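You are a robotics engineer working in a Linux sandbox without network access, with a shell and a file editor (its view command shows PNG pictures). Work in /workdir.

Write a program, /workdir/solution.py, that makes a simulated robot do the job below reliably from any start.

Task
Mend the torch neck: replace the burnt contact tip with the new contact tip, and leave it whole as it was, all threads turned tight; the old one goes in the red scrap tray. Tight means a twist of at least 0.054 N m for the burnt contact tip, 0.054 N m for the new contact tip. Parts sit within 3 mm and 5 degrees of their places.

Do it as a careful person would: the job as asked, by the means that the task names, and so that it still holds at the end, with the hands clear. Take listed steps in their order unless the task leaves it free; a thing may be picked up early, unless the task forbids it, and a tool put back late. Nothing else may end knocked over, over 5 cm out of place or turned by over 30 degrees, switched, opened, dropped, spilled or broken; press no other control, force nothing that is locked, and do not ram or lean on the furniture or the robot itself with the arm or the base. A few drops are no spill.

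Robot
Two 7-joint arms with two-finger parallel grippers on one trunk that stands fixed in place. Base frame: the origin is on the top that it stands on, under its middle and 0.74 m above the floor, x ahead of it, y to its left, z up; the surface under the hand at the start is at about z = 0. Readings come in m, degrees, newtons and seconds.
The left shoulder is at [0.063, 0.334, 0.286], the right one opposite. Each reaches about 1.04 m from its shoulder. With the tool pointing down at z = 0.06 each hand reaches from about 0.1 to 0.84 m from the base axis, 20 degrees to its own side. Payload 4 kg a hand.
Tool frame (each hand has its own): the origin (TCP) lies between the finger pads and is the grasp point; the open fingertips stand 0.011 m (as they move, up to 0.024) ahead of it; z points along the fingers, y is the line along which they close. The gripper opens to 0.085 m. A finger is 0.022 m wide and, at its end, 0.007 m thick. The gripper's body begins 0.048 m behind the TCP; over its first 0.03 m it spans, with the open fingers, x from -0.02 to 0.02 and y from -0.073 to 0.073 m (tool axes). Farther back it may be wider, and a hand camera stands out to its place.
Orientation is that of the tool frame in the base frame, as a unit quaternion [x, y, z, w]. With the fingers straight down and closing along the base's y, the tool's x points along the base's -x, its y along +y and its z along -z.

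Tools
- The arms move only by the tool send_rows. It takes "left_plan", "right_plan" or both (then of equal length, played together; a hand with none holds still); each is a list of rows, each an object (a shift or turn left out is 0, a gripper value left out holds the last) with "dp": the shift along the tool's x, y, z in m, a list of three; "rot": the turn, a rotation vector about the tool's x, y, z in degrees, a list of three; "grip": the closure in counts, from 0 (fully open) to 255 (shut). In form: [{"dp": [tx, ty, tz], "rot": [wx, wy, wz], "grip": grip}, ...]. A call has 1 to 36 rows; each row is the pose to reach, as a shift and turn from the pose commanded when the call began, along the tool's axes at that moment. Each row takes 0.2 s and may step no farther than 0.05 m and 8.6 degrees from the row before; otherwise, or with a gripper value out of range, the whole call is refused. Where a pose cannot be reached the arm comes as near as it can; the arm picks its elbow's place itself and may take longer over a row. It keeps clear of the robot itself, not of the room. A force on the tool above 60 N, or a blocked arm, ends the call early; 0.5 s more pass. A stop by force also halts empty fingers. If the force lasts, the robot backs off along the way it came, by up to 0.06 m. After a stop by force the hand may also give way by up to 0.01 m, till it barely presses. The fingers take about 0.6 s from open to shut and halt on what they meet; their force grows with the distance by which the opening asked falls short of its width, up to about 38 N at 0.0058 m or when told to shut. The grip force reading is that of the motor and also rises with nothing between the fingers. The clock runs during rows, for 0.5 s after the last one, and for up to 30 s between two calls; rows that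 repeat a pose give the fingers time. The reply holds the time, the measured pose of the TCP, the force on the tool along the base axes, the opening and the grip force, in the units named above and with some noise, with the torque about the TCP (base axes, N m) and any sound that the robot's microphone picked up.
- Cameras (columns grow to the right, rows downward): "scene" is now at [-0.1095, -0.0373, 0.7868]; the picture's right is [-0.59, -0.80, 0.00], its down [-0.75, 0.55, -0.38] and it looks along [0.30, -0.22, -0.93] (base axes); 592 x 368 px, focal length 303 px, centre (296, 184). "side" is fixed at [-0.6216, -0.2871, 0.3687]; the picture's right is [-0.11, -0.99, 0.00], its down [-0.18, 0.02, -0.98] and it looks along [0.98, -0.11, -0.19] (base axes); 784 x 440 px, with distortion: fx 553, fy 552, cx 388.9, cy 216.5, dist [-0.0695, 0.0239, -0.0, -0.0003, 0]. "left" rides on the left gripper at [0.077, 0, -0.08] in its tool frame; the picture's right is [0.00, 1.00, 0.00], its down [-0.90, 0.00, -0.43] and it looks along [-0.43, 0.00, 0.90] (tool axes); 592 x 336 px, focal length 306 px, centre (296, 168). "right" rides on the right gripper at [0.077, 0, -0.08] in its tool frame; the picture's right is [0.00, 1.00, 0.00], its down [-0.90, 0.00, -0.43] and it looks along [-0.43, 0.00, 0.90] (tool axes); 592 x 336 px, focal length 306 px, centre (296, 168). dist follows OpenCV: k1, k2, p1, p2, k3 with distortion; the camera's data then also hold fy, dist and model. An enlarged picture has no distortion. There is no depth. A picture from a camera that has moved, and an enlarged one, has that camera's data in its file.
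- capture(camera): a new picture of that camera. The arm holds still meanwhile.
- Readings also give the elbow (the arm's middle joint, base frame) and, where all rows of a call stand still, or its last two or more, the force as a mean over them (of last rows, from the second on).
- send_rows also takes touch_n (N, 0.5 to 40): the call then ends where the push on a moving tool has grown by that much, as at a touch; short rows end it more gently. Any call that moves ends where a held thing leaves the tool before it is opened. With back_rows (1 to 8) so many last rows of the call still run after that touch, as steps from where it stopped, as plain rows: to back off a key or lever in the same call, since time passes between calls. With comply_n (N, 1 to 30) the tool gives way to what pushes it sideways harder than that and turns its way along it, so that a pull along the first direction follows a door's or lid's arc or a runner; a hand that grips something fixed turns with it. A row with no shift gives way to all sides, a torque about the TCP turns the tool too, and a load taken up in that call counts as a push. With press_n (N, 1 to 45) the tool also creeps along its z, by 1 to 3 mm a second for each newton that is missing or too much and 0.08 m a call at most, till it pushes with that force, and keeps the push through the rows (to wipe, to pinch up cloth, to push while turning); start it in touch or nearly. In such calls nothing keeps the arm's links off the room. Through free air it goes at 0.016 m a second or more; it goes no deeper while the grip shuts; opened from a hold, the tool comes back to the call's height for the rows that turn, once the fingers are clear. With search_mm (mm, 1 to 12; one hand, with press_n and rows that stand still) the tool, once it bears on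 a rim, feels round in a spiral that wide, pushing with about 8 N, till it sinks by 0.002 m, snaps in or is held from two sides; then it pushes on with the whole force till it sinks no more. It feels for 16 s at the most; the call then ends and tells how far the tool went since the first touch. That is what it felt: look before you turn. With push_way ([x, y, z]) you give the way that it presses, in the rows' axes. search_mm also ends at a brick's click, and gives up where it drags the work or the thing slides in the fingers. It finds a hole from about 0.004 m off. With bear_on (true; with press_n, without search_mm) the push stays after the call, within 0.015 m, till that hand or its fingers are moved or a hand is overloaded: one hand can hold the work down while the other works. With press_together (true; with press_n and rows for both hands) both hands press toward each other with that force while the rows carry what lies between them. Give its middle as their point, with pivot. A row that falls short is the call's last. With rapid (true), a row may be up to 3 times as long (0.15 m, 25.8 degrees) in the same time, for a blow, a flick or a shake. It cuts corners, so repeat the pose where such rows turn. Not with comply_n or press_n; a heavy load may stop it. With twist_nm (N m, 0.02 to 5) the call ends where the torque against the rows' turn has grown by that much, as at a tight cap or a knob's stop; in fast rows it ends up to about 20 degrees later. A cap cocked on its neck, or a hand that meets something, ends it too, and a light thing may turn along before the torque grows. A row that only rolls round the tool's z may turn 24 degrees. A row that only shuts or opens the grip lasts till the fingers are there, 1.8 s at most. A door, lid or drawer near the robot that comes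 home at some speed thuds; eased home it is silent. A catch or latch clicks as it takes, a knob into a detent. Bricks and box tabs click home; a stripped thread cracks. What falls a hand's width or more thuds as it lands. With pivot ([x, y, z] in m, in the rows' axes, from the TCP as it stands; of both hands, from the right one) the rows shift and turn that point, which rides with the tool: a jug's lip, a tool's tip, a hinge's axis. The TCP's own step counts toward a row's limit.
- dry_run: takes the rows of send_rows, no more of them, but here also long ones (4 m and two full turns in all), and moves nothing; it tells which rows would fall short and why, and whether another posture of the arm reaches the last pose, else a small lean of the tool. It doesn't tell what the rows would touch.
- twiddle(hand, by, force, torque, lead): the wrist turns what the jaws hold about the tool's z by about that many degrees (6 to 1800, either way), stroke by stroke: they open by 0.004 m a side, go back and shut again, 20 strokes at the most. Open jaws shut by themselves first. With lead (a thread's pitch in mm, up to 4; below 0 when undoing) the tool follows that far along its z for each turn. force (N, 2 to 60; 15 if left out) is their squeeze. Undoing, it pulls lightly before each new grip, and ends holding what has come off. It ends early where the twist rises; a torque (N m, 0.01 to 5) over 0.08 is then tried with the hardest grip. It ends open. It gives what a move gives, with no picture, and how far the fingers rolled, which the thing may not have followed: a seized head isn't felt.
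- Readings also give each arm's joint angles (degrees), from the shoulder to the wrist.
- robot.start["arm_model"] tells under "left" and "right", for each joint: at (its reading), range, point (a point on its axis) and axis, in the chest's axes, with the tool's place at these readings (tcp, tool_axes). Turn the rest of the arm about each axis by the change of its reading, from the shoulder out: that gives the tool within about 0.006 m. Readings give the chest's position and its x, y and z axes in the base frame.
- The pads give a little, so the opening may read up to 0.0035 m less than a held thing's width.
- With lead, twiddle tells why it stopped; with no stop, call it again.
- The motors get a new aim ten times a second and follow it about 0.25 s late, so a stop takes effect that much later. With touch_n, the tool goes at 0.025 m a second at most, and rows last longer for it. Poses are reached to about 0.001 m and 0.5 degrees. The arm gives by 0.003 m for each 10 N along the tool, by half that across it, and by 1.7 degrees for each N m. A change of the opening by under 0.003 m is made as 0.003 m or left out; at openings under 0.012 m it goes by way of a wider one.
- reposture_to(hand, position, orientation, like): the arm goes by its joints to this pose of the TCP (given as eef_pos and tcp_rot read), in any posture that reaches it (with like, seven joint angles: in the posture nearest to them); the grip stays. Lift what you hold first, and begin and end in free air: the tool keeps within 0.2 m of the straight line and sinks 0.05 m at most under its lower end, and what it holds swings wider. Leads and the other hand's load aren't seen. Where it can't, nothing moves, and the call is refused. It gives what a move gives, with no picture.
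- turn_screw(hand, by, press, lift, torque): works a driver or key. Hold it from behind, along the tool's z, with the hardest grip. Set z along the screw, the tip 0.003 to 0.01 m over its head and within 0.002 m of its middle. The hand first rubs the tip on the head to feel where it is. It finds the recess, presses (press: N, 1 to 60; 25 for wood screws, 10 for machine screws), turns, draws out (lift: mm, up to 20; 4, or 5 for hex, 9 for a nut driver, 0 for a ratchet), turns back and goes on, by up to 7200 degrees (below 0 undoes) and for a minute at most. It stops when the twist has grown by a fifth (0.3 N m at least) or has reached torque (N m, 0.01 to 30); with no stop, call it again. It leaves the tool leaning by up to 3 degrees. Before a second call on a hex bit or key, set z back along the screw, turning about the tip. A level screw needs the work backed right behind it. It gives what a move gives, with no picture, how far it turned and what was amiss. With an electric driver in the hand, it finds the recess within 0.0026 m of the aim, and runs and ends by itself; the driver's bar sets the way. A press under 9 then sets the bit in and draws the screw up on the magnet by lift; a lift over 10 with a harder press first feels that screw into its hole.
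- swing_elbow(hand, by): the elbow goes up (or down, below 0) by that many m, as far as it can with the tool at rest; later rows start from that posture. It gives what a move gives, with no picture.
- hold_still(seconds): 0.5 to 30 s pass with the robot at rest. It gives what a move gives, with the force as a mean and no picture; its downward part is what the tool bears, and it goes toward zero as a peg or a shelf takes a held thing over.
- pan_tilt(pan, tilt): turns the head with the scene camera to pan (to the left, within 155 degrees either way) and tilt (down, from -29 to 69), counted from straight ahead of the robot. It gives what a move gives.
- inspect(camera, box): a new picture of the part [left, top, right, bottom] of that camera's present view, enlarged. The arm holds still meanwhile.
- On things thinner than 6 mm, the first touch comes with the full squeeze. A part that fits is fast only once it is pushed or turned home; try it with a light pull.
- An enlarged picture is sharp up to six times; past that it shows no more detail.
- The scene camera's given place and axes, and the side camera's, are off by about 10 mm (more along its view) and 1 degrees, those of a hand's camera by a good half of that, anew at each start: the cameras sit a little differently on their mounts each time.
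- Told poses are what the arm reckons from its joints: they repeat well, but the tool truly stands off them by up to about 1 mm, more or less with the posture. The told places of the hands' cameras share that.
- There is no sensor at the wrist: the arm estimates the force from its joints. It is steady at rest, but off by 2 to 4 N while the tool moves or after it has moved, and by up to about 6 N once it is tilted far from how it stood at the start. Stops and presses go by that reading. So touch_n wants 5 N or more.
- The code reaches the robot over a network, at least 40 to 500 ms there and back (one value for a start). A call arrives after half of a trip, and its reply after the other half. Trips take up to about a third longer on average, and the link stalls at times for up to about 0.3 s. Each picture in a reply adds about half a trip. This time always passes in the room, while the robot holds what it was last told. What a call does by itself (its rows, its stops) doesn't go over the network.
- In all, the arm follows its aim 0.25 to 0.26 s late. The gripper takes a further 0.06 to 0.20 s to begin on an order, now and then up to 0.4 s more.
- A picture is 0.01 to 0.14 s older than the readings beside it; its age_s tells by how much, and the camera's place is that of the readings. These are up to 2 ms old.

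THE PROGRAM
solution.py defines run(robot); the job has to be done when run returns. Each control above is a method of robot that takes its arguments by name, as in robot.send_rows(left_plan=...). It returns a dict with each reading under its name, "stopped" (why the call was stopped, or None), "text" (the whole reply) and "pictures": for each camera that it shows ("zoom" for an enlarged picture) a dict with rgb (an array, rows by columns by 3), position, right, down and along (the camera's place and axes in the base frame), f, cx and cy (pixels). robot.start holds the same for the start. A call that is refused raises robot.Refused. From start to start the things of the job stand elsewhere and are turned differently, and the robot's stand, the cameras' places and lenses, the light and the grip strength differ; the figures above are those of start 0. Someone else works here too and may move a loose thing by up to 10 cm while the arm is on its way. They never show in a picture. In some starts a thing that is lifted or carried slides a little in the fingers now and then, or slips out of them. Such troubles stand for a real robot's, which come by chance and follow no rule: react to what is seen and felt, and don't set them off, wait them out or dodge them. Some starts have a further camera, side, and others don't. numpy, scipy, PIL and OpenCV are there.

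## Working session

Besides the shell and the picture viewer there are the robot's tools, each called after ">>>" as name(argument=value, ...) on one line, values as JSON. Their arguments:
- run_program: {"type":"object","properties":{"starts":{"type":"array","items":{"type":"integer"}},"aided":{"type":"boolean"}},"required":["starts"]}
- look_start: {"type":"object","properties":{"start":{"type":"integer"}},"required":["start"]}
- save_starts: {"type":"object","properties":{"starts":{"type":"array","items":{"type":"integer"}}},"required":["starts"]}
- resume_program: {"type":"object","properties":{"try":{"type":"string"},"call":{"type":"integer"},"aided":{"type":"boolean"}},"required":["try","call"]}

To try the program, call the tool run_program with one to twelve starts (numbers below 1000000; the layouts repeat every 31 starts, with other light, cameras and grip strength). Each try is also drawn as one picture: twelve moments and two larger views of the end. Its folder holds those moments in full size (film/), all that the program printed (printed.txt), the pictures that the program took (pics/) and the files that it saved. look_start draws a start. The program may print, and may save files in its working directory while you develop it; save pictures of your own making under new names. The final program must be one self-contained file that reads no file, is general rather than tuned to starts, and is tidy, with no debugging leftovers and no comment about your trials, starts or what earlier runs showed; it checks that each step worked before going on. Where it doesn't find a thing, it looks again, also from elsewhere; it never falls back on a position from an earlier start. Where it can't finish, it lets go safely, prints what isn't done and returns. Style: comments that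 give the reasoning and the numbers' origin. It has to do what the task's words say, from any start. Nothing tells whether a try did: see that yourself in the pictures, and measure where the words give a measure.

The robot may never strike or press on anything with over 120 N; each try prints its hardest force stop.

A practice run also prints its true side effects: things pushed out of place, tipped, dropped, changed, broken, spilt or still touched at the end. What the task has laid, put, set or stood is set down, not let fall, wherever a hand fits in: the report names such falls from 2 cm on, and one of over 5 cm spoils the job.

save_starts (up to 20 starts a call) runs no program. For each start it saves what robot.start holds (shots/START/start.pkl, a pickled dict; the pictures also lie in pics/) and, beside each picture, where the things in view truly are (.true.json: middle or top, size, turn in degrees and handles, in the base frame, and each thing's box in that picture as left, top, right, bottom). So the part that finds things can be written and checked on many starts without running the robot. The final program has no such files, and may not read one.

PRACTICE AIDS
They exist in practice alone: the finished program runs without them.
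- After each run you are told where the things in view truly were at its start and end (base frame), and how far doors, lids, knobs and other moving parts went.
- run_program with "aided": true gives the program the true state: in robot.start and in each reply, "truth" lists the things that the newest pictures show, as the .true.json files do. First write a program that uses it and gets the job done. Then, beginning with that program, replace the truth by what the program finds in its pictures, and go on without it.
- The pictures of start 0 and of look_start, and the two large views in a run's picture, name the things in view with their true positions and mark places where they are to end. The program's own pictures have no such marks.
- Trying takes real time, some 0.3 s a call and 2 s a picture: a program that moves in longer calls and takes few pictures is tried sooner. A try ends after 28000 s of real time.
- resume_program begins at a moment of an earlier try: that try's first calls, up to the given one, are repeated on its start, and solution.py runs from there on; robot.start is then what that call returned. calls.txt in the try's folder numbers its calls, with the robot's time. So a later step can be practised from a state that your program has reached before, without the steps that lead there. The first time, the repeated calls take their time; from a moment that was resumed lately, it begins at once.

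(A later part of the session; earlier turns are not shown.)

>>> run_program(starts=[73,74,75,77,78,79,80,81], aided=true)

```text
start 73: the program ran to its end; ended at 531 s after 230 calls; force stops 0; side effects: none; picture: runs/030_start73/film.png
truly, at the start (base frame, m): new contact tip middle [0.179, -0.048, 0.008], turned -154.0 degrees; torch nozzle middle [0.11, -0.155, 0.103], turned 90.0 degrees; scrap top [0.177, 0.196, 0.004], turned 81.0 degrees; red scrap tray middle [0.177, 0.196, 0.013], turned 81.0 degrees
truly, at the end (base frame, m): new contact tip middle [0.11, -0.155, 0.119], turned 20.0 degrees; torch nozzle middle [0.11, -0.155, 0.103], turned 119.0 degrees; burnt contact tip middle [0.192, 0.143, 0.023], turned 37.0 degrees; scrap top [0.177, 0.194, 0.004], turned 80.0 degrees; clamp bar middle [0.04, -0.61, 0.007], turned 88.0 degrees; star knob middle [0.04, -0.535, 0.016], turned 90.0 degrees; leaflet middle [-0.185, -0.105, 0.133], turned 98.0 degrees; red scrap tray middle [0.177, 0.194, 0.013], turned 80.0 degrees
DROP nozzle [ 0.124 -0.179  0.208]
![46] heard: thud, thud, thud
Setback: the nozzle slipped out of the fingers
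DROP burnt contact tip [0.18  0.175 0.094]
Setback: the burnt contact tip slipped out of the fingers
The torch neck is mended.
END 530.8 s 230 calls 0 refused; cpu 24 | leaf [ 7. -1.] -0.2 tray [-2.  1.] holder [-0. -0.] turn 1200 neck [-0.1  0.6 -0. ] rise new 6.0 turn 1071 rise new 2.0 rise noz 0.8

start 74: the program ran to its end; ended at 1380 s after 797 calls; force stops 0; side effects: tn nozzle on the floor; picture: runs/030_start74/film.png
truly, at the start (base frame, m): new contact tip middle [0.122, -0.023, 0.009], turned 145.0 degrees; torch nozzle middle [0.11, -0.155, 0.103], turned 90.0 degrees; scrap top [0.105, 0.153, 0.004], turned 111.0 degrees
truly, at the end (base frame, m): new contact tip middle [0.11, -0.155, 0.119], turned 20.0 degrees; torch nozzle middle [0.506, -0.333, -0.725], turned 72.0 degrees; burnt contact tip middle [0.099, 0.131, 0.012], turned 173.0 degrees; scrap top [0.104, 0.153, 0.004], turned 111.0 degrees; red scrap tray middle [0.104, 0.153, 0.013], turned 111.0 degrees; clamp bar middle [0.04, -0.61, 0.007], turned 88.0 degrees; star knob middle [0.04, -0.535, 0.016], turned 90.0 degrees; leaflet middle [-0.224, 0.101, 0.133], turned 98.0 degrees
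DROP new contact tip [ 0.186 -0.047  0.036]
Setback: the new contact tip slipped out of the fingers
DROP nozzle [ 0.158 -0.218  0.208]
![229] heard: thud
![230] heard: thud, thud
Setback: the nozzle slipped out of the fingers
Setback: didn't find the nozzle
Setback: the nozzle is no longer where it was
Setback: the nozzle is no longer where it was
Setback: didn't find the nozzle
Setback: didn't find the nozzle
Not done: put the nozzle back on
END 1379.6 s 797 calls 0 refused; cpu 94 | leaf [ 5. -5.] 1.2 tray [-2. -4.] holder [ 1. -1.] turn 1200 laid neck [ 0.2 -0.3  0. ] rise new 5.0 turn 1092 rise new 1.0

start 75: the program ran to its end; ended at 751 s after 303 calls; force stops 0; side effects: none; picture: runs/030_start75/film.png
truly, at the start (base frame, m): new contact tip middle [0.02, -0.085, 0.008], turned 150.0 degrees; torch nozzle middle [0.025, -0.18, 0.103], turned -45.0 degrees; scrap top [0.2, -0.368, 0.004], turned -55.0 degrees; leaflet middle [0.367, -0.168, 0.133], turned -60.0 degrees
truly, at the end (base frame, m): new contact tip middle [0.025, -0.18, 0.119], turned 93.0 degrees; torch nozzle middle [0.025, -0.18, 0.103], turned 27.0 degrees; scrap top [0.202, -0.364, 0.004], turned -57.0 degrees; red scrap tray middle [0.202, -0.364, 0.013], turned -57.0 degrees; leaflet middle [0.368, -0.169, 0.133], turned -60.0 degrees
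DROP nozzle [ 0.209 -0.204  0.176]
Setback: the nozzle slipped out of the fingers
DROP burnt contact tip [ 0.093 -0.118  0.269]
![84] heard: thud
Setback: the burnt contact tip slipped out of the fingers
DROP new contact tip [ 0.1   -0.074  0.127]
![170] heard: thud
Setback: the new contact tip slipped out of the fingers
Setback: missed the new contact tip
The torch neck is mended.
END 751.3 s 303 calls 0 refused; cpu 29 | leaf [ 12. -17.] 0.4 tray [ 7. -7.] holder [-1. -1.] turn 1200 laid neck [-0.   0.7 -0. ] rise new 5.0 turn 1082 rise new 1.1 rise noz -0.2

start 77: the program ran to its end; ended at 610 s after 277 calls; force stops 0; side effects: tn burnt was dropped, not set down; picture: runs/030_start77/film.png
truly, at the start (base frame, m): new contact tip middle [0.063, -0.107, 0.008], turned -127.0 degrees; torch nozzle middle [0.025, -0.18, 0.103], turned -45.0 degrees; scrap top [0.241, -0.402, 0.004], turned -67.0 degrees; red scrap tray middle [0.241, -0.402, 0.013], turned -67.0 degrees; leaflet middle [0.287, -0.179, 0.133], turned -46.0 degrees
truly, at the end (base frame, m): new contact tip middle [0.063, -0.107, 0.008], turned -127.0 degrees; torch nozzle middle [0.088, -0.249, 0.015], turned 160.0 degrees; burnt contact tip middle [0.076, -0.153, 0.008], turned 24.0 degrees; scrap top [0.241, -0.402, 0.004], turned -67.0 degrees; star knob middle [-0.194, 0.138, 0.016], turned -45.0 degrees; clamp bar middle [-0.248, 0.191, 0.007], turned -47.0 degrees; leaflet middle [0.289, -0.178, 0.133], turned -46.0 degrees
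DROP nozzle [ 0.131 -0.154  0.218]
![44] heard: thud
Setback: the nozzle slipped out of the fingers
DROP burnt contact tip [ 0.036 -0.162  0.175]
![86] heard: thud
Setback: the burnt contact tip slipped out of the fingers
Setback: the burnt contact tip is no longer where it was
Setback: found no way to grip the burnt contact tip
Setback: found no way to grip the burnt contact tip
Setback: found no way to grip the burnt contact tip
Setback: found no way to grip the burnt contact tip
Not done: put the burnt tip in the scrap tray; screw the new tip in tight; put the nozzle back on
END 609.8 s 277 calls 0 refused; cpu 67 | leaf [-4.  2.] -1.5 tray [ 4. -3.] holder [-0.  0.] turn 1200

start 78: the program ran to its end; ended at 436 s after 190 calls; force stops 0; side effects: none; picture: runs/030_start78/film.png
truly, at the start (base frame, m): new contact tip middle [0.064, -0.204, 0.018], turned 17.0 degrees; torch nozzle middle [0.025, -0.18, 0.103], turned -45.0 degrees; burnt contact tip middle [0.025, -0.18, 0.119], turned -45.0 degrees; scrap top [0.172, -0.429, 0.004], turned -54.0 degrees; leaflet middle [0.35, -0.121, 0.133], turned -59.0 degrees; red scrap tray middle [0.172, -0.429, 0.013], turned -54.0 degrees
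truly, at the end (base frame, m): new contact tip middle [0.063, -0.202, 0.018], turned 72.0 degrees; torch nozzle middle [0.165, -0.184, 0.015], turned -170.0 degrees; burnt contact tip middle [0.186, -0.152, 0.008], turned -163.0 degrees; scrap top [0.172, -0.429, 0.004], turned -54.0 degrees; star knob middle [-0.194, 0.138, 0.016], turned -45.0 degrees; red scrap tray middle [0.172, -0.429, 0.013], turned -54.0 degrees; clamp bar middle [-0.248, 0.191, 0.007], turned -47.0 degrees
DROP nozzle [ 0.194 -0.186  0.139]
![59] heard: thud
Setback: the nozzle slipped out of the fingers
DROP burnt contact tip [ 0.208 -0.205  0.155]
![95] heard: thud
Setback: the burnt contact tip slipped out of the fingers
Setback: found no way to grip the burnt contact tip
Setback: found no way to grip the burnt contact tip
Setback: found no way to grip the burnt contact tip
Setback: found no way to grip the burnt contact tip
Setback: found no way to grip the burnt contact tip
Not done: put the burnt tip in the scrap tray; screw the new tip in tight; put the nozzle back on
END 436.1 s 190 calls 0 refused; cpu 53 | leaf [-6. -3.] -0.8 tray None holder [-1. -1.] turn 1080

start 79: the program ran to its end; ended at 1489 s after 755 calls; force stops 0; side effects: none; picture: runs/030_start79/film.png
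truly, at the start (base frame, m): new contact tip middle [0.022, -0.088, 0.008], turned -34.0 degrees; torch nozzle middle [0.025, -0.18, 0.103], turned -45.0 degrees; scrap top [0.267, -0.413, 0.004], turned -35.0 degrees; leaflet middle [0.298, -0.111, 0.133], turned -42.0 degrees; red scrap tray middle [0.267, -0.413, 0.013], turned -35.0 degrees
truly, at the end (base frame, m): gas diffuser middle [0.025, -0.18, 0.091], turned -45.0 degrees; new contact tip middle [0.025, -0.18, 0.119], turned -65.0 degrees; torch nozzle middle [0.073, -0.001, 0.015], turned -8.0 degrees; burnt contact tip middle [0.267, -0.389, 0.012], turned 176.0 degrees; scrap top [0.267, -0.414, 0.004], turned -35.0 degrees; leaflet middle [0.299, -0.111, 0.133], turned -42.0 degrees; star knob middle [-0.194, 0.138, 0.016], turned -45.0 degrees
DROP new contact tip [ 0.035 -0.099  0.05 ]
Setback: the new contact tip slipped out of the fingers
DROP nozzle [ 0.027 -0.166  0.269]
![247] heard: thud
Setback: the nozzle slipped out of the fingers
Setback: didn't find the nozzle
Setback: didn't find the nozzle
Setback: found no way to look at the neck
Setback: the nozzle is no longer where it was
Setback: found no way to grip the nozzle
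Not done: put the nozzle back on
END 1488.4 s 755 calls 0 refused; cpu 172 | leaf [-3. -2.] -2.0 tray [ 2. -5.] holder [-1. -2.] turn 1200 laid neck [-0.1 -0.5  0. ] rise new 5.2 turn 1058 rise new 1.0 rise noz None rise noz None rise noz None

start 80: the program ran to its end; ended at 816 s after 450 calls; force stops 0; side effects: none; picture: runs/030_start80/film.png
truly, at the start (base frame, m): new contact tip middle [0.084, 0.073, 0.008], turned -78.0 degrees; torch nozzle middle [0.11, -0.155, 0.103], turned 90.0 degrees; scrap top [0.014, 0.203, 0.004], turned 80.0 degrees
truly, at the end (base frame, m): gas diffuser middle [0.11, -0.155, 0.091], turned 90.0 degrees; new contact tip middle [0.084, 0.073, 0.008], turned -78.0 degrees; torch nozzle middle [0.19, -0.236, 0.039], turned 80.0 degrees; burnt contact tip middle [0.111, -0.09, 0.014], turned 177.0 degrees; scrap top [0.014, 0.203, 0.004], turned 80.0 degrees; red scrap tray middle [0.014, 0.203, 0.013], turned 80.0 degrees; clamp bar middle [0.04, -0.61, 0.007], turned 88.0 degrees; star knob middle [0.04, -0.535, 0.016], turned 90.0 degrees; leaflet middle [-0.218, 0.001, 0.133], turned 78.0 degrees
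DROP burnt contact tip [ 0.11  -0.079  0.154]
![84] heard: thud
Setback: the burnt contact tip slipped out of the fingers
Setback: didn't find the burnt contact tip
Setback: didn't find the burnt contact tip
Setback: the burnt contact tip is no longer where it was
Setback: the burnt contact tip is no longer where it was
Setback: didn't find the burnt contact tip
Not done: put the burnt tip in the scrap tray; screw the new tip in tight; put the nozzle back on
END 815.5 s 450 calls 0 refused; cpu 83 | leaf [ 8. -4.] -1.8 tray [-3.  9.] holder [-1. -2.] turn 1200

start 81: the program ran to its end; ended at 784 s after 374 calls; force stops 0; side effects: none; picture: runs/030_start81/film.png
truly, at the start (base frame, m): new contact tip middle [0.179, -0.357, 0.008], turned -125.0 degrees; torch nozzle middle [0.025, -0.18, 0.103], turned -45.0 degrees; scrap top [0.291, -0.457, 0.004], turned -19.0 degrees; leaflet middle [0.361, -0.147, 0.133], turned -61.0 degrees; red scrap tray middle [0.291, -0.457, 0.013], turned -19.0 degrees
truly, at the end (base frame, m): gas diffuser middle [0.025, -0.18, 0.091], turned -45.0 degrees; new contact tip middle [0.025, -0.18, 0.119], turned 11.0 degrees; torch nozzle middle [0.025, -0.18, 0.103], turned 95.0 degrees; burnt contact tip middle [0.295, -0.439, 0.012], turned 11.0 degrees; scrap top [0.291, -0.457, 0.004], turned -19.0 degrees; leaflet middle [0.361, -0.147, 0.133], turned -61.0 degrees; red scrap tray middle [0.291, -0.457, 0.013], turned -19.0 degrees
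DROP new contact tip [ 0.182 -0.195  0.051]
Setback: the new contact tip slipped out of the fingers
DROP nozzle [ 0.081 -0.084  0.082]
Setback: the nozzle slipped out of the fingers
The torch neck is mended.
END 783.8 s 372 calls 2 refused; cpu 36 | leaf [-4.  1.] -0.6 tray [ 2. -0.] holder [-1.  0.] turn 1080 laid neck [ 0.1 -0.1  0. ] rise new 4.4 turn 1040 rise new 0.8 laid rise noz -0.7
```

```bash
cd /workdir && sh mk.sh && wc -l src/*.py && cat src/0_head.py src/a_geom.py src/b_shapes.py src/c_view.py
```

```text
    11 src/0_head.py
   133 src/a_geom.py
   138 src/b_shapes.py
   259 src/c_view.py
   150 src/d_find.py
   168 src/e_arm.py
   109 src/f_hold.py
   114 src/g_bench.py
   234 src/h_hand.py
   247 src/i_scout.py
   380 src/j_job.py
  1943 total
import contextlib
import copy
import dataclasses
import functools
import itertools
import re

import cv2
import numpy as np
from scipy.ndimage import distance_transform_edt, map_coordinates
from scipy.spatial.transform import Rotation

UP = np.array([0.0, 0.0, 1.0])


# ---------------------------------------------------------------- geometry

def unit(v):
    v = np.asarray(v, float)
    return v / np.linalg.norm(v)


def turn(axis, degrees):
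    return Rotation.from_rotvec(unit(axis) * np.radians(degrees)).as_matrix()


def level(degrees):
    """The level unit vector with this bearing."""
    return np.array([np.cos(np.radians(degrees)), np.sin(np.radians(degrees)), 0.0])


def bearing(v):
    return np.degrees(np.arctan2(v[1], v[0]))


def wrapped(radians):
    return (radians + np.pi) % (2 * np.pi) - np.pi


def angle_between(a, b):
    return np.degrees(np.arccos(np.clip(unit(a) @ unit(b), -1, 1)))


def frame(z, x):
    """Axes with this z, and with x as near to the given one as can be."""
    z = unit(z)
    x = unit(x - (x @ z) * z)
    return np.column_stack([x, np.cross(z, x), z])


def pointing_down(yaw):
    """Tool axes with the fingers straight down and the hand camera at this bearing."""
    return frame(-UP, level(yaw))


def any_frame(z):
    return frame(z, np.eye(3)[np.argmin(np.abs(z))])


def upright(pose):
    return pose[1][2] > 0.9


def box(x0, x1, y0, y1, z0, z1):
    return np.array([[x, y, z] for x in (x0, x1) for y in (y0, y1) for z in (z0, z1)], float)


def ring(radius, height, x=0.0, y=0.0, n=32):
    t = np.arange(n) * 2 * np.pi / n
    return np.column_stack([x + radius * np.cos(t), y + radius * np.sin(t), np.full(n, height)])


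def lathe(sections):
    """Convex pieces of a turned part, from rows of (height, radius, height, radius)."""
    return [np.vstack([ring(r0, h0), ring(r1, h1)]) for h0, r0, h1, r1 in sections]


def place(points, pose):
    """Points of a thing that stands on the bench at pose = (x, y, yaw)."""
    return points @ turn(UP, pose[2]).T + [pose[0], pose[1], 0.0]


class Solid:
    """A box whose upright edges may be rounded; rounded all the way it is a cylinder."""

    def __init__(self, centre, half, axes=np.eye(3), rounding=0.0):
        self.centre, self.half = np.array(centre, float), np.array(half, float)
        self.axes, self.rounding = axes, rounding

    @staticmethod
    def spanning(x0, x1, y0, y1, z0, z1):
        low, high = np.array([x0, y0, z0]), np.array([x1, y1, z1])
        return Solid((low + high) / 2, np.abs(high - low) / 2)

    @staticmethod
    def rod(start, end, radius):
        span = np.subtract(end, start)
        return Solid(np.add(start, end) / 2, [radius, radius, np.linalg.norm(span) / 2], any_frame(span), radius)

    def moved(self, shift, axes):
        return Solid(shift + axes @ self.centre, self.half, axes @ self.axes, self.rounding)

    def placed(self, pose):
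        return self.moved(np.array([pose[0], pose[1], 0.0]), turn(UP, pose[2]))

    def grown(self, by):
        return Solid(self.centre, self.half + by, self.axes, self.rounding + by * (self.rounding > 0))

    def distance(self, points, overhead=1.0):
        """Signed distance of points; a gap over the top counts `overhead` times."""
        local = (points - self.centre) @ self.axes
        x = np.abs(local[..., 0]) - (self.half[0] - self.rounding)
        y = np.abs(local[..., 1]) - (self.half[1] - self.rounding)
        side = np.hypot(np.maximum(x, 0), np.maximum(y, 0)) + np.minimum(np.maximum(x, y), 0) - self.rounding
        end = np.abs(local[..., 2]) - self.half[2]
        if self.axes[2, 2] > 0.999:
            end = np.where(local[..., 2] > 0, end * overhead, end)
        return np.hypot(np.maximum(side, 0), np.maximum(end, 0)) + np.minimum(np.maximum(side, end), 0)

    def blocks(self, points, eye):
        """Whether the line of sight from the eye to each point passes through it. Round counts as eight-sided."""
        faces = self.axes @ np.array([[1, 0, 0, 0.707, 0.707], [0, 1, 0, 0.707, -0.707], [0, 0, 1, 0, 0]])
        half = np.append(self.half, [0.707 * (self.half[:2].sum() - 2 * self.rounding) + self.rounding] * 2)
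        start, ways = (eye - self.centre) @ faces, (points - eye) @ faces + 1e-12
        first, second = (-half - start) / ways, (half - start) / ways
        enter, leave = np.minimum(first, second).max(-1), np.maximum(first, second).min(-1)
        return (enter < leave) & (enter < 1) & (leave > 0)

    def skin(self, step):
        """Points on the surface, about `step` apart."""
        grids = [np.linspace(-h, h, int(np.ceil(2 * h / step)) + 1) for h in self.half]
        points = np.stack(np.meshgrid(*grids), -1).reshape(-1, 3)
        points = points[(np.abs(points) > self.half - 1e-9).any(1)]
        if self.rounding:
            flat = points[:, :2]
            flat *= np.minimum(1, self.rounding / (np.linalg.norm(flat, axis=1, keepdims=True) + 1e-9))
        return self.centre + points @ self.axes.T


def hidden(points, eye, solids):
    covered = np.zeros(points.shape[:-1], bool)
    for solid in solids:
        covered |= solid.blocks(points, eye)
    return covered


# ---------------------------------------------------------------- the robot's shape

CAMERA_PLACE = np.array([0.077, 0.0, -0.0805])
CAMERA_PITCH = 25.5
CAMERA_AXES = turn([0, 1, 0], -CAMERA_PITCH) @ turn(UP, 90)
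FULL_OPENING = 0.085
PAD_HALF_WIDTH, PAD_LENGTH = 0.011, 0.0375


def fingertip_lead(opening):
    """How far the fingertips stand ahead of the TCP: they swing on 57 mm links, 11 mm open, 24.5 shut."""
    return np.sqrt(0.057 ** 2 - (opening / 2 - 0.0057) ** 2) - 0.0325


def finger_solids(opening):
    tip, inner = fingertip_lead(opening), opening / 2
    link_end = -0.063 - 0.022 * (opening / FULL_OPENING) ** 2
    solids = []
    for side in (1, -1):
        def part(half_x, y0, y1, z0, z1):
            return Solid.spanning(-half_x, half_x, side * y0, side * y1, z0, z1)
        solids += [part(PAD_HALF_WIDTH, inner, inner + 0.007, tip - PAD_LENGTH, tip),
                   part(0.009, inner, inner + 0.0125, tip - 0.042, tip - 0.0065),
                   part(0.0135, inner, inner + 0.031, tip - 0.060, tip - 0.040),
                   part(0.0195, inner - 0.004, inner + 0.011, -0.048, tip - 0.040),
                   part(0.0135, 0.03, max(0.064, inner + 0.031), link_end - 0.006, tip - 0.058)]
    return solids


HAND_BODY = [Solid.spanning(-0.02, 0.02, -0.043, 0.043, -0.10, -0.048),      # palm
             Solid.rod([0, 0, -0.098], [0, 0, -0.14], 0.039),                # motor housing
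             Solid.spanning(-0.055, -0.03, -0.016, 0.016, -0.12, -0.081),    # cable box
             Solid.spanning(0.03, 0.098, -0.016, 0.016, -0.116, -0.077),     # hand camera on its strut
             Solid.spanning(0.0, 0.077, -0.047, 0.047, -0.165, -0.137),      # the wrist's own camera module
             Solid.rod([0, 0, -0.14], [0, 0, -0.29], 0.046)]                 # wrist
WRIST_SETBACK = 0.31
JOINT_MARGIN = 0.12     # rad; kept from the joints' stops, for the corrections that follow a move
JOINT_LEVERS = np.array([0.65, 0.65, 0.45, 0.5, 0.25, 0.33, 0.1])   # from each joint's axis to the hand's far parts
WORKING_RANGE = 0.85    # from the base axis, with the tool pointing down

# The stand carries the head on a pole, whose foot has a plate that juts out ahead.
POLE = [Solid.rod([0, 0, 0], [0, 0, 0.09], 0.052),
        Solid.spanning(-0.095, 0.077, -0.034, 0.034, 0.085, 0.112),
        Solid.rod([0, 0, 0.11], [-0.075, 0, 0.46], 0.024)]
HEAD = [Solid.rod([-0.075, 0, 0.46], [-0.14, 0, 0.76], 0.03), Solid([-0.14, 0, 0.82], [0.1, 0.1, 0.08], rounding=0.1)]


def pan_toward(point):
    return bearing(point[:2] - HEAD[1].centre[:2])


# ---------------------------------------------------------------- the things of the job
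# Sizes (m) were measured in calibrated close-ups. Where things stand is found anew each time.

PLATE = (0.0593, 0.0391, 0.010)     # half length, half width and thickness of the clamp's base plate
SCREWS = [(x, y) for x in (-0.048, 0.048) for y in (-0.028, 0.028)]
CLAMP = [Solid.spanning(-0.06, 0.06, -0.04, 0.04, -0.01, PLATE[2]),
         Solid.spanning(-0.028, 0.028, -0.022, 0.022, 0.0, 0.049),      # the teal block
         Solid.spanning(-0.034, 0.034, -0.007, 0.007, 0.021, 0.036),    # the side bolt, on either end
         Solid.rod([0, 0, 0.045], [0, 0, 0.064], 0.015),
         *[Solid.rod([x, y, 0], [x, y, 0.0127], 0.0052) for x, y in SCREWS]]
NOZZLE_SEAT = 0.064                 # height of the nozzle's lower end when it is home
NECK_TOP = 0.106
NECK = [Solid.rod([0, 0, NOZZLE_SEAT], [0, 0, 0.102], 0.0115), Solid.rod([0, 0, 0.1], [0, 0, NECK_TOP], 0.008)]
TIP_SEAT = 0.098                    # height of a tip's lower end when it is tight
TIP_LOOSE = 0.103                   # and when it only stands in the bore, on its first thread
PITCH_MM = 1.5

HOLDER = [Solid.spanning(-0.025, 0.025, -0.025, 0.025, -0.01, 0.016),
          Solid.spanning(-0.047, 0.047, -0.0115, 0.0115, -0.01, 0.0045)]

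TRAY_HALF, TRAY_HEIGHT, TRAY_FLOOR = (0.06, 0.045), 0.026, 0.004
TRAY = [Solid.spanning(-0.06, 0.06, -0.045, 0.045, -0.01, TRAY_FLOOR),
        *[Solid.spanning(-0.06, 0.06, s * 0.040, s * 0.045, 0, TRAY_HEIGHT) for s in (1, -1)],
        *[Solid.spanning(s * 0.055, s * 0.06, -0.045, 0.045, 0, TRAY_HEIGHT) for s in (1, -1)]]

# The leaflet is a board that leans back at 60 degrees on a prop. Its origin is its lower edge's middle.
BOARD_HALF, BOARD_LENGTH, BOARD_AXES = 0.21, 0.305, turn([1, 0, 0], 60)
LEAFLET = [Solid.spanning(-BOARD_HALF, BOARD_HALF, -0.002, BOARD_LENGTH, -0.04, 0).moved(np.zeros(3), BOARD_AXES),
           Solid.spanning(-BOARD_HALF, BOARD_HALF, 0.09, 0.195, 0, 0.15)]
BENCH = Solid.spanning(-2, 2, -2, 2, -1, 0)


class Part:
    """A turned part. Its frame has the origin at mid length, and z toward the end that is up when fitted.

    `edge` is the look that falls off at its outline, and `marks` are the looks of patches that give it away."""

    def __init__(self, name, sections, seat, edge, marks=(), width=0.0, shank=(0, 0), lying=(0, 0)):
        self.name, self.seat, self.marks, self.width = name, seat, marks, width
        self.length = sections[-1][2]
        sections = np.array(sections) - np.array([1, 0, 1, 0]) * self.length / 2
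        self.cylinders = [(h0, h1, r0) for h0, r0, h1, r1 in sections if r0 == r1]
        self.shank = np.array(shank) - self.length / 2      # the stretch that the pads may take
        self.lying_height, self.lying_slope = lying
        self.pieces, self.edge = lathe(sections), edge
        self.solids = [Solid.rod([0, 0, h0], [0, 0, h1], max(r0, r1)) for h0, r0, h1, r1 in sections]

    def lying(self, point, heading, floor=0.0):
        """Its pose (middle, axis) at rest on its side."""
        slope = np.radians(self.lying_slope)
        return (np.array([point[0], point[1], floor + self.lying_height]),
                np.cos(slope) * level(heading) + np.sin(slope) * UP)

    def standing(self, point, floor=0.0):
        return np.array([point[0], point[1], floor + self.length / 2]), UP

    def silhouette(self, pose):
        """What shows of it in about this pose: the look, the pieces in its own frame, and how hazy (m) the edge is."""
        return self.edge, self.pieces, 0.0

    def solids_at(self, pose):
        return [solid.moved(pose[0], any_frame(pose[1])) for solid in self.solids]


class Nozzle(Part):
    """It is a mirror with a sooty mouth. Standing, it mirrors the bench and only the mouth shows. Lying, it
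    mirrors the grey room over seven eighths of its width, and that band's edges are hazy by 3 mm."""

    def silhouette(self, pose):
        if upright(pose):
            return 'dim', [NOZZLE_MOUTH], 0.0
        return self.edge, [piece * [0.875, 0.875, 1] for piece in self.pieces], 0.003


# Pilot, thread, collar, shank and nose. On its side a tip rests on collar and shank, 8 degrees nose down.
TIP_SECTIONS = [(0, 0.00395, 0.0026, 0.00395), (0.0026, 0.0047, 0.0079, 0.0047), (0.0079, 0.00925, 0.0107, 0.00925),
                (0.0107, 0.00612, 0.034, 0.00612), (0.034, 0.00612, 0.042, 0.0034)]
TIP_SIZES = dict(width=0.0123, shank=(0.0107, 0.034), lying=(0.0079, -7.7))
NEW_TIP = Part('new contact tip', TIP_SECTIONS, TIP_SEAT, 'red over green', ['copper'], **TIP_SIZES)
OLD_TIP = Part('burnt contact tip', TIP_SECTIONS, TIP_SEAT, 'short of red', ['burnt'], **TIP_SIZES)
NECK_RING = Part('brass top of the neck', [(0, 0.008, 0.0036, 0.008), (0.0036, 0.008, 0.0043, 0.0073)],
                 NECK_TOP - 0.0043, 'green over blue')
NOZZLE = Nozzle('nozzle', [(0, 0.015, 0.054, 0.015), (0.054, 0.015, 0.078, 0.0101)], NOZZLE_SEAT, 'colourless',
                ['pale', 'burnt'], width=0.030, shank=(0.018, 0.054), lying=(0.015, 0.0))
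NOZZLE_MOUTH = np.vstack([ring(0.0101, 0.039), ring(0.0113, 0.033)])


# ---------------------------------------------------------------- pictures

PLAIN_TINT = (0.18, 0.3)     # the bench's colour ratios in white light


def ramp(value, zero, one):
    return np.clip((value - zero) / (one - zero), 0, 1)


def colour_logs(rgb):
    """Logs of brightness, red over green and green over blue. Shade leaves the last two alone."""
    logs = np.log(rgb + 8)
    return logs.mean(2), logs[..., 0] - logs[..., 1], logs[..., 1] - logs[..., 2]


def bench_tint(picture):
    """The bench's two colour ratios as this camera shows them: the commonest yellowish colour."""
    _, red, yellow = colour_logs(cv2.GaussianBlur(picture['rgb'].astype(np.float32), (0, 0), 1.5))
    tan = (red > 0.03) & (red < 0.45) & (yellow > 0.16)
    return np.array([np.median(red[tan]), np.median(yellow[tan])]) if tan.mean() > 0.03 else None


class View:
    """A picture with its camera. Colours are judged against the bench's, which takes out the colour cast."""

    def __init__(self, picture, tint, position=None):
        self.rgb = cv2.GaussianBlur(picture['rgb'].astype(np.float32), (0, 0), 0.8)
        self.size = np.array(self.rgb.shape[1::-1])
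        self.f, self.centre = picture['f'], np.array([picture['cx'], picture['cy']])
        self.position = np.array(picture['position'] if position is None else position, float)
        self.axes = Rotation.from_matrix(np.column_stack([picture[k] for k in ('right', 'down', 'along')])).as_matrix()
        self.screens, self.maps = [], {}
        light, red, yellow = colour_logs(self.rgb)
        tint = PLAIN_TINT if tint is None else tint
        self.red, self.yellow = red - tint[0], yellow - tint[1]
        self.wood = ramp(np.hypot(self.red, self.yellow), 0.15, 0.08)
        self.light = light - np.median(light[self.wood > 0.5] if self.wood.mean() > 0.02 else light)

    def remounted(self, error):
        """The same picture from a camera that is shifted (m) and turned (rad) in its own axes."""
        other = copy.copy(self)
        other.position = self.position + self.axes @ error[:3]
        other.axes = self.axes @ Rotation.from_rotvec(error[3:]).as_matrix()
        return other

    def project(self, points):
        local = (points - self.position) @ self.axes
        return self.centre + self.f * local[..., :2] / np.maximum(local[..., 2:], 1e-3)

    def on_level(self, pixels, height):
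        flat = (pixels - self.centre) / self.f
        rays = flat @ self.axes[:, :2].T + self.axes[:, 2]
        return self.position + rays * (height - self.position[2]) / np.minimum(rays[..., 2:], -1e-3)

    def scale(self, point):
        """Pixels per metre at this point."""
        return self.f / np.linalg.norm(point - self.position)

    def window(self, point, radius):
        """The box of pixels round a point, of the picture's shape, and no smaller than a sixth of it."""
        half = self.size / 2 * np.clip(2 * radius * self.scale(point) / self.size[1], 1 / 6, 1)
        middle = np.clip(self.project(point), half, self.size - half)
        return [int(round(edge)) for edge in (*(middle - half), *(middle + half))]

    def shows(self, points):
        pixels = self.project(points)
        return ((pixels > 1) & (pixels < self.size - 1)).all(-1) & ~hidden(points, self.position, self.screens)

    def open_sight(self):
        """Which pixels look down to the bench's level past the screens. A border of zeros surrounds it."""
        grid = np.stack(np.meshgrid(*[np.arange(2, n, 4) for n in self.size]), -1)
        clear = np.uint8(~hidden(self.on_level(grid, 0.0), self.position, self.screens))
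        return np.pad(cv2.resize(clear, tuple(self.size), interpolation=cv2.INTER_NEAREST), 1)

    def votes(self, look, points, blur):
        """For each point, +1 to -1 for having the look or not, and whether this view has a say."""
        u, v = np.moveaxis(np.clip(self.project(points) + 1, 0, self.size + 1).astype(int), -1, 0)
        seen = self.open_sight[v, u]
        return np.pad(2 * self.map(look, blur) - 1, 1)[v, u] * seen, seen

    def map(self, look, blur=0):
        """How much each pixel has this look, from 0 to about 1."""
        if (look, blur) not in self.maps:
            self.maps[look, blur] = (cv2.GaussianBlur(self.map(look), (0, 0), blur) if blur
                                     else self.classify(look).astype(np.float32))
        return self.maps[look, blur]

    def classify(self, look):
        """Against the wood's ratios (0, 0; grain +-0.04), grey lies at (-0.18, -0.29), teal at
        (-0.5, -0.35), the tray's red at (0.75, -0.2) and copper near (0.4, 0.15)."""
        light, red, yellow, wood = self.light, self.red, self.yellow, self.wood
        grey = ramp(np.hypot(red + 0.18, yellow + 0.29), 0.17, 0.10)
        return {
            'wood': lambda: wood,
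            'not wood': lambda: 1 - wood,
            'teal': lambda: ramp(red, -0.30, -0.40),
            'red': lambda: ramp(red - yellow, 0.45, 0.70) * ramp(yellow, 0.05, -0.05),
            'not red': lambda: 1 - self.map('red'),
            'near teal': lambda: cv2.dilate(self.map('teal', 1), np.ones([int(0.06 * self.scale(np.zeros(3)))] * 2)),
            'copper': lambda: ramp(red, 0.08, 0.28) * ramp(yellow, -0.12, -0.02),
            'red over green': lambda: (self.rgb[..., 0] - self.rgb[..., 1]) / 100,
            'green over blue': lambda: (self.rgb[..., 1] - self.rgb[..., 2]) / 100,
            'burnt': lambda: ramp(light, -0.4, -0.9) * ramp(red, 0.55, 0.35) * ramp(red, -0.35, -0.2),
            'short of red': lambda: -self.rgb[..., 0] / 100,
            'black': lambda: ramp(light, -0.7, -1.1),
            'pale': lambda: grey * ramp(light, -0.7, -0.4),
            'colourless': lambda: ramp(yellow, 0.0, -0.3),
            'bright': lambda: np.exp(light),
            'dim': lambda: -np.exp(light),
        }[look]()

    def sample(self, look, pixels):
        """The map's values there; NaN outside the picture. Pixel centres lie at half numbers."""
        flat = (pixels.reshape(-1, 2) - 0.5).T[::-1]
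        values = map_coordinates(self.map(look), flat, order=1, cval=np.nan)
        return values.reshape(pixels.shape[:-1])

    def blobs(self, look, height, least, most):
        """Patches of this look whose area (m2) lies in the range: their points on a level at that height."""
        count, labels, stats, middles = cv2.connectedComponentsWithStats(
            np.uint8(self.map(look, 1) > 0.5) * self.open_sight[1:-1, 1:-1])
        found = []
        for i in range(1, count):
            point = self.on_level(middles[i] + 0.5, height)
            if least < stats[i, cv2.CC_STAT_AREA] / self.scale(point) ** 2 < most:
                found.append(point)
        return found


def match(views, template, poses, blur):
    """How well a standing thing fits at each pose (x, y, yaw), from -1 to 1.

    The template lists points of the thing with the look that they should have. Points that no
    view shows count as nothing, so a half hidden thing is still found."""
    cos, sin = np.cos(np.radians(poses[:, 2:])), np.sin(np.radians(poses[:, 2:]))
    total = np.zeros(len(poses))
    for points, look in template:
        x, y, z = points.T
        there = np.stack([poses[:, :1] + cos * x - sin * y, poses[:, 1:2] + sin * x + cos * y, z + 0 * cos], -1)
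        votes, voters = 0, 0
        for view in views:
            pixels = max(1, round(blur * view.scale(np.append(poses[:, :2].mean(0), 0))))
            vote, seen = view.votes(look, there, pixels)
            votes, voters = votes + vote, voters + seen
        total += (votes / np.maximum(voters, 1)).mean(1)
    return total / len(template)


def search(views, template, poses, step, yaw_step, rounds=3):
    """The best of these poses, refined on ever finer grids, and its score."""
    around = np.stack(np.meshgrid(*[np.arange(-2, 3)] * 3), -1).reshape(-1, 3)
    for _ in range(rounds + 1):
        margin = max(0.7 * step, 0.003)
        scores = np.concatenate([match(views, template(margin), batch, 0.6 * margin)
                                 for batch in np.array_split(poses, len(poses) // 4000 + 1)])
        best = poses[np.argmax(scores)]
        step, yaw_step = step / 2, yaw_step / 2
        poses = best + around * [step, step, yaw_step]
    return best, scores.max()


def pose_grid(middle, reach, step, yaws):
    offsets = np.arange(-reach, reach + step / 2, step)
    return np.stack(np.meshgrid(middle[0] + offsets, middle[1] + offsets, yaws), -1).reshape(-1, 3)


def hull_sides(pixels):
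    """The convex outline of these pixels: corner indices, and each side's outward normal."""
    corners = cv2.convexHull(pixels.astype(np.float32), returnPoints=False)[:, 0]
    sides = np.roll(pixels[corners], -1, 0) - pixels[corners]
    lengths = np.linalg.norm(sides, axis=1) + 1e-9
    normals = sides[:, ::-1] * [1, -1] / lengths[:, None]
    return corners, lengths, normals * np.sign(((pixels[corners] - pixels.mean(0)) * normals).sum())


def outline_samples(view, groups):
    """Points along the visible outlines, each as a blend of two of its piece's points.

    Groups are (look, convex pieces), listed from back to front; the pieces of a group make one
    silhouette, and a group without a look only hides what is behind it."""
    pieces = [(rank, look, points) for rank, (look, group) in enumerate(groups) for points in group]
    pixels = [view.project(points) for _, _, points in pieces]
    hulls = [hull_sides(p) for p in pixels]
    first = np.cumsum([0] + [len(p) for p in pixels])
    for i, (rank, look, points) in enumerate(pieces):
        if look is None:
            continue
        corners, lengths, normals = hulls[i]
        run = np.append(0, np.cumsum(lengths))
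        count = int(np.clip(run[-1] / 4, 12, 90))
        along = (np.arange(count) + 0.5) * run[-1] / count
        side = np.searchsorted(run, along) - 1
        share = ((along - run[side]) / lengths[side])[:, None]
        a, b = corners[side], np.roll(corners, -1)[side]
        spots = (1 - share) * pixels[i][a] + share * pixels[i][b]
        keep = view.shows((1 - share) * points[a] + share * points[b])
        for j, (other_rank, _, _) in enumerate(pieces):
            if j != i and other_rank >= rank:
                other_corners, _, other_normals = hulls[j]
                outside = (spots @ other_normals.T - (pixels[j][other_corners] * other_normals).sum(1)).max(1)
                keep &= outside > (0.3 if other_rank == rank else 2.5)
        if keep.any():
            yield look, spots[keep], normals[side][keep], first[i] + a[keep], first[i] + b[keep], share[keep]


def edge_offsets(view, look, spots, normals, reach):
    """How far out along each normal the look falls off most steeply (pixels); NaN where it doesn't."""
    steps = np.arange(-np.ceil(reach), np.ceil(reach) + 0.1, 0.5)
    line = spots[:, None] + steps[:, None] * normals[:, None]
    span = normals[:, None] * np.clip(reach / 6, 1, 3)
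    drop = np.nan_to_num(view.sample(look, line - span) - view.sample(look, line + span))
    best = np.argmax(drop * np.exp(-0.5 * (steps / reach) ** 2), 1).clip(1, len(steps) - 2)
    before, peak, after = (drop[np.arange(len(spots)), best + k] for k in (-1, 0, 1))
    fine = np.clip(0.25 * (before - after) / np.minimum(before - 2 * peak + after, -1e-6), -0.5, 0.5)
    return np.where((peak > 0.08) & (peak > 0.95 * np.maximum(before, after)), steps[best] + fine, np.nan)


def fit_outlines(scene, guess, spread, reaches):
    """Fits numbers to pictures by the outlines that they predict.

    scene(numbers) gives the views and the groups of pieces. The numbers are held to the guess by
    its spread. Edges are sought within each of the reaches (m) in turn. Returns the numbers and the
    share of the visible outline that lies on an edge."""
    guess, spread = np.array(guess, float), np.array(spread, float)
    numbers, support = guess.copy(), 0.0

    def stacked(values):
        views, groups = scene(values)
        points = np.vstack([piece for _, group in groups for piece in group])
        return [view.project(points) for view in views], points.mean(0)

    for reach in reaches:
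        views, groups = scene(numbers)
        pixels, middle = stacked(numbers)
        nudged = [stacked(numbers + 0.01 * step)[0] for step in np.diag(spread)]
        offsets, slopes = [], []
        for k, view in enumerate(views):
            scale = view.scale(middle)
            rates = np.stack([(moved[k] - pixels[k]) * 100 for moved in nudged], -1)
            for look, spots, normals, a, b, share in outline_samples(view, groups):
                offsets.append(edge_offsets(view, look, spots, normals, max(2.5, reach * scale)) / scale)
                blend = (1 - share[..., None]) * rates[a] + share[..., None] * rates[b]
                slopes.append((blend * normals[..., None]).sum(1) / scale)
        if not offsets:
            return numbers, 0.0
        offsets, slopes = np.concatenate(offsets), np.vstack(slopes)
        found = ~np.isnan(offsets)
        offsets, slopes, step = offsets[found], slopes[found], np.zeros(len(guess))
        for _ in range(6):
            # Cauchy weights drop stray edges. Neighbouring samples err alike, so four count as one.
            weights = 1 / ((reach / 4) ** 2 + (offsets - slopes @ step) ** 2) / 4
            step = np.linalg.solve(slopes.T @ (slopes * weights[:, None]) + np.eye(len(guess)),
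                                   slopes.T @ (weights * offsets) - (numbers - guess) / spread)
        numbers = numbers + step * spread
        support = np.sum(np.abs(offsets - slopes @ step) < reach / 2) / max(len(found), 30)
    return numbers, support
```

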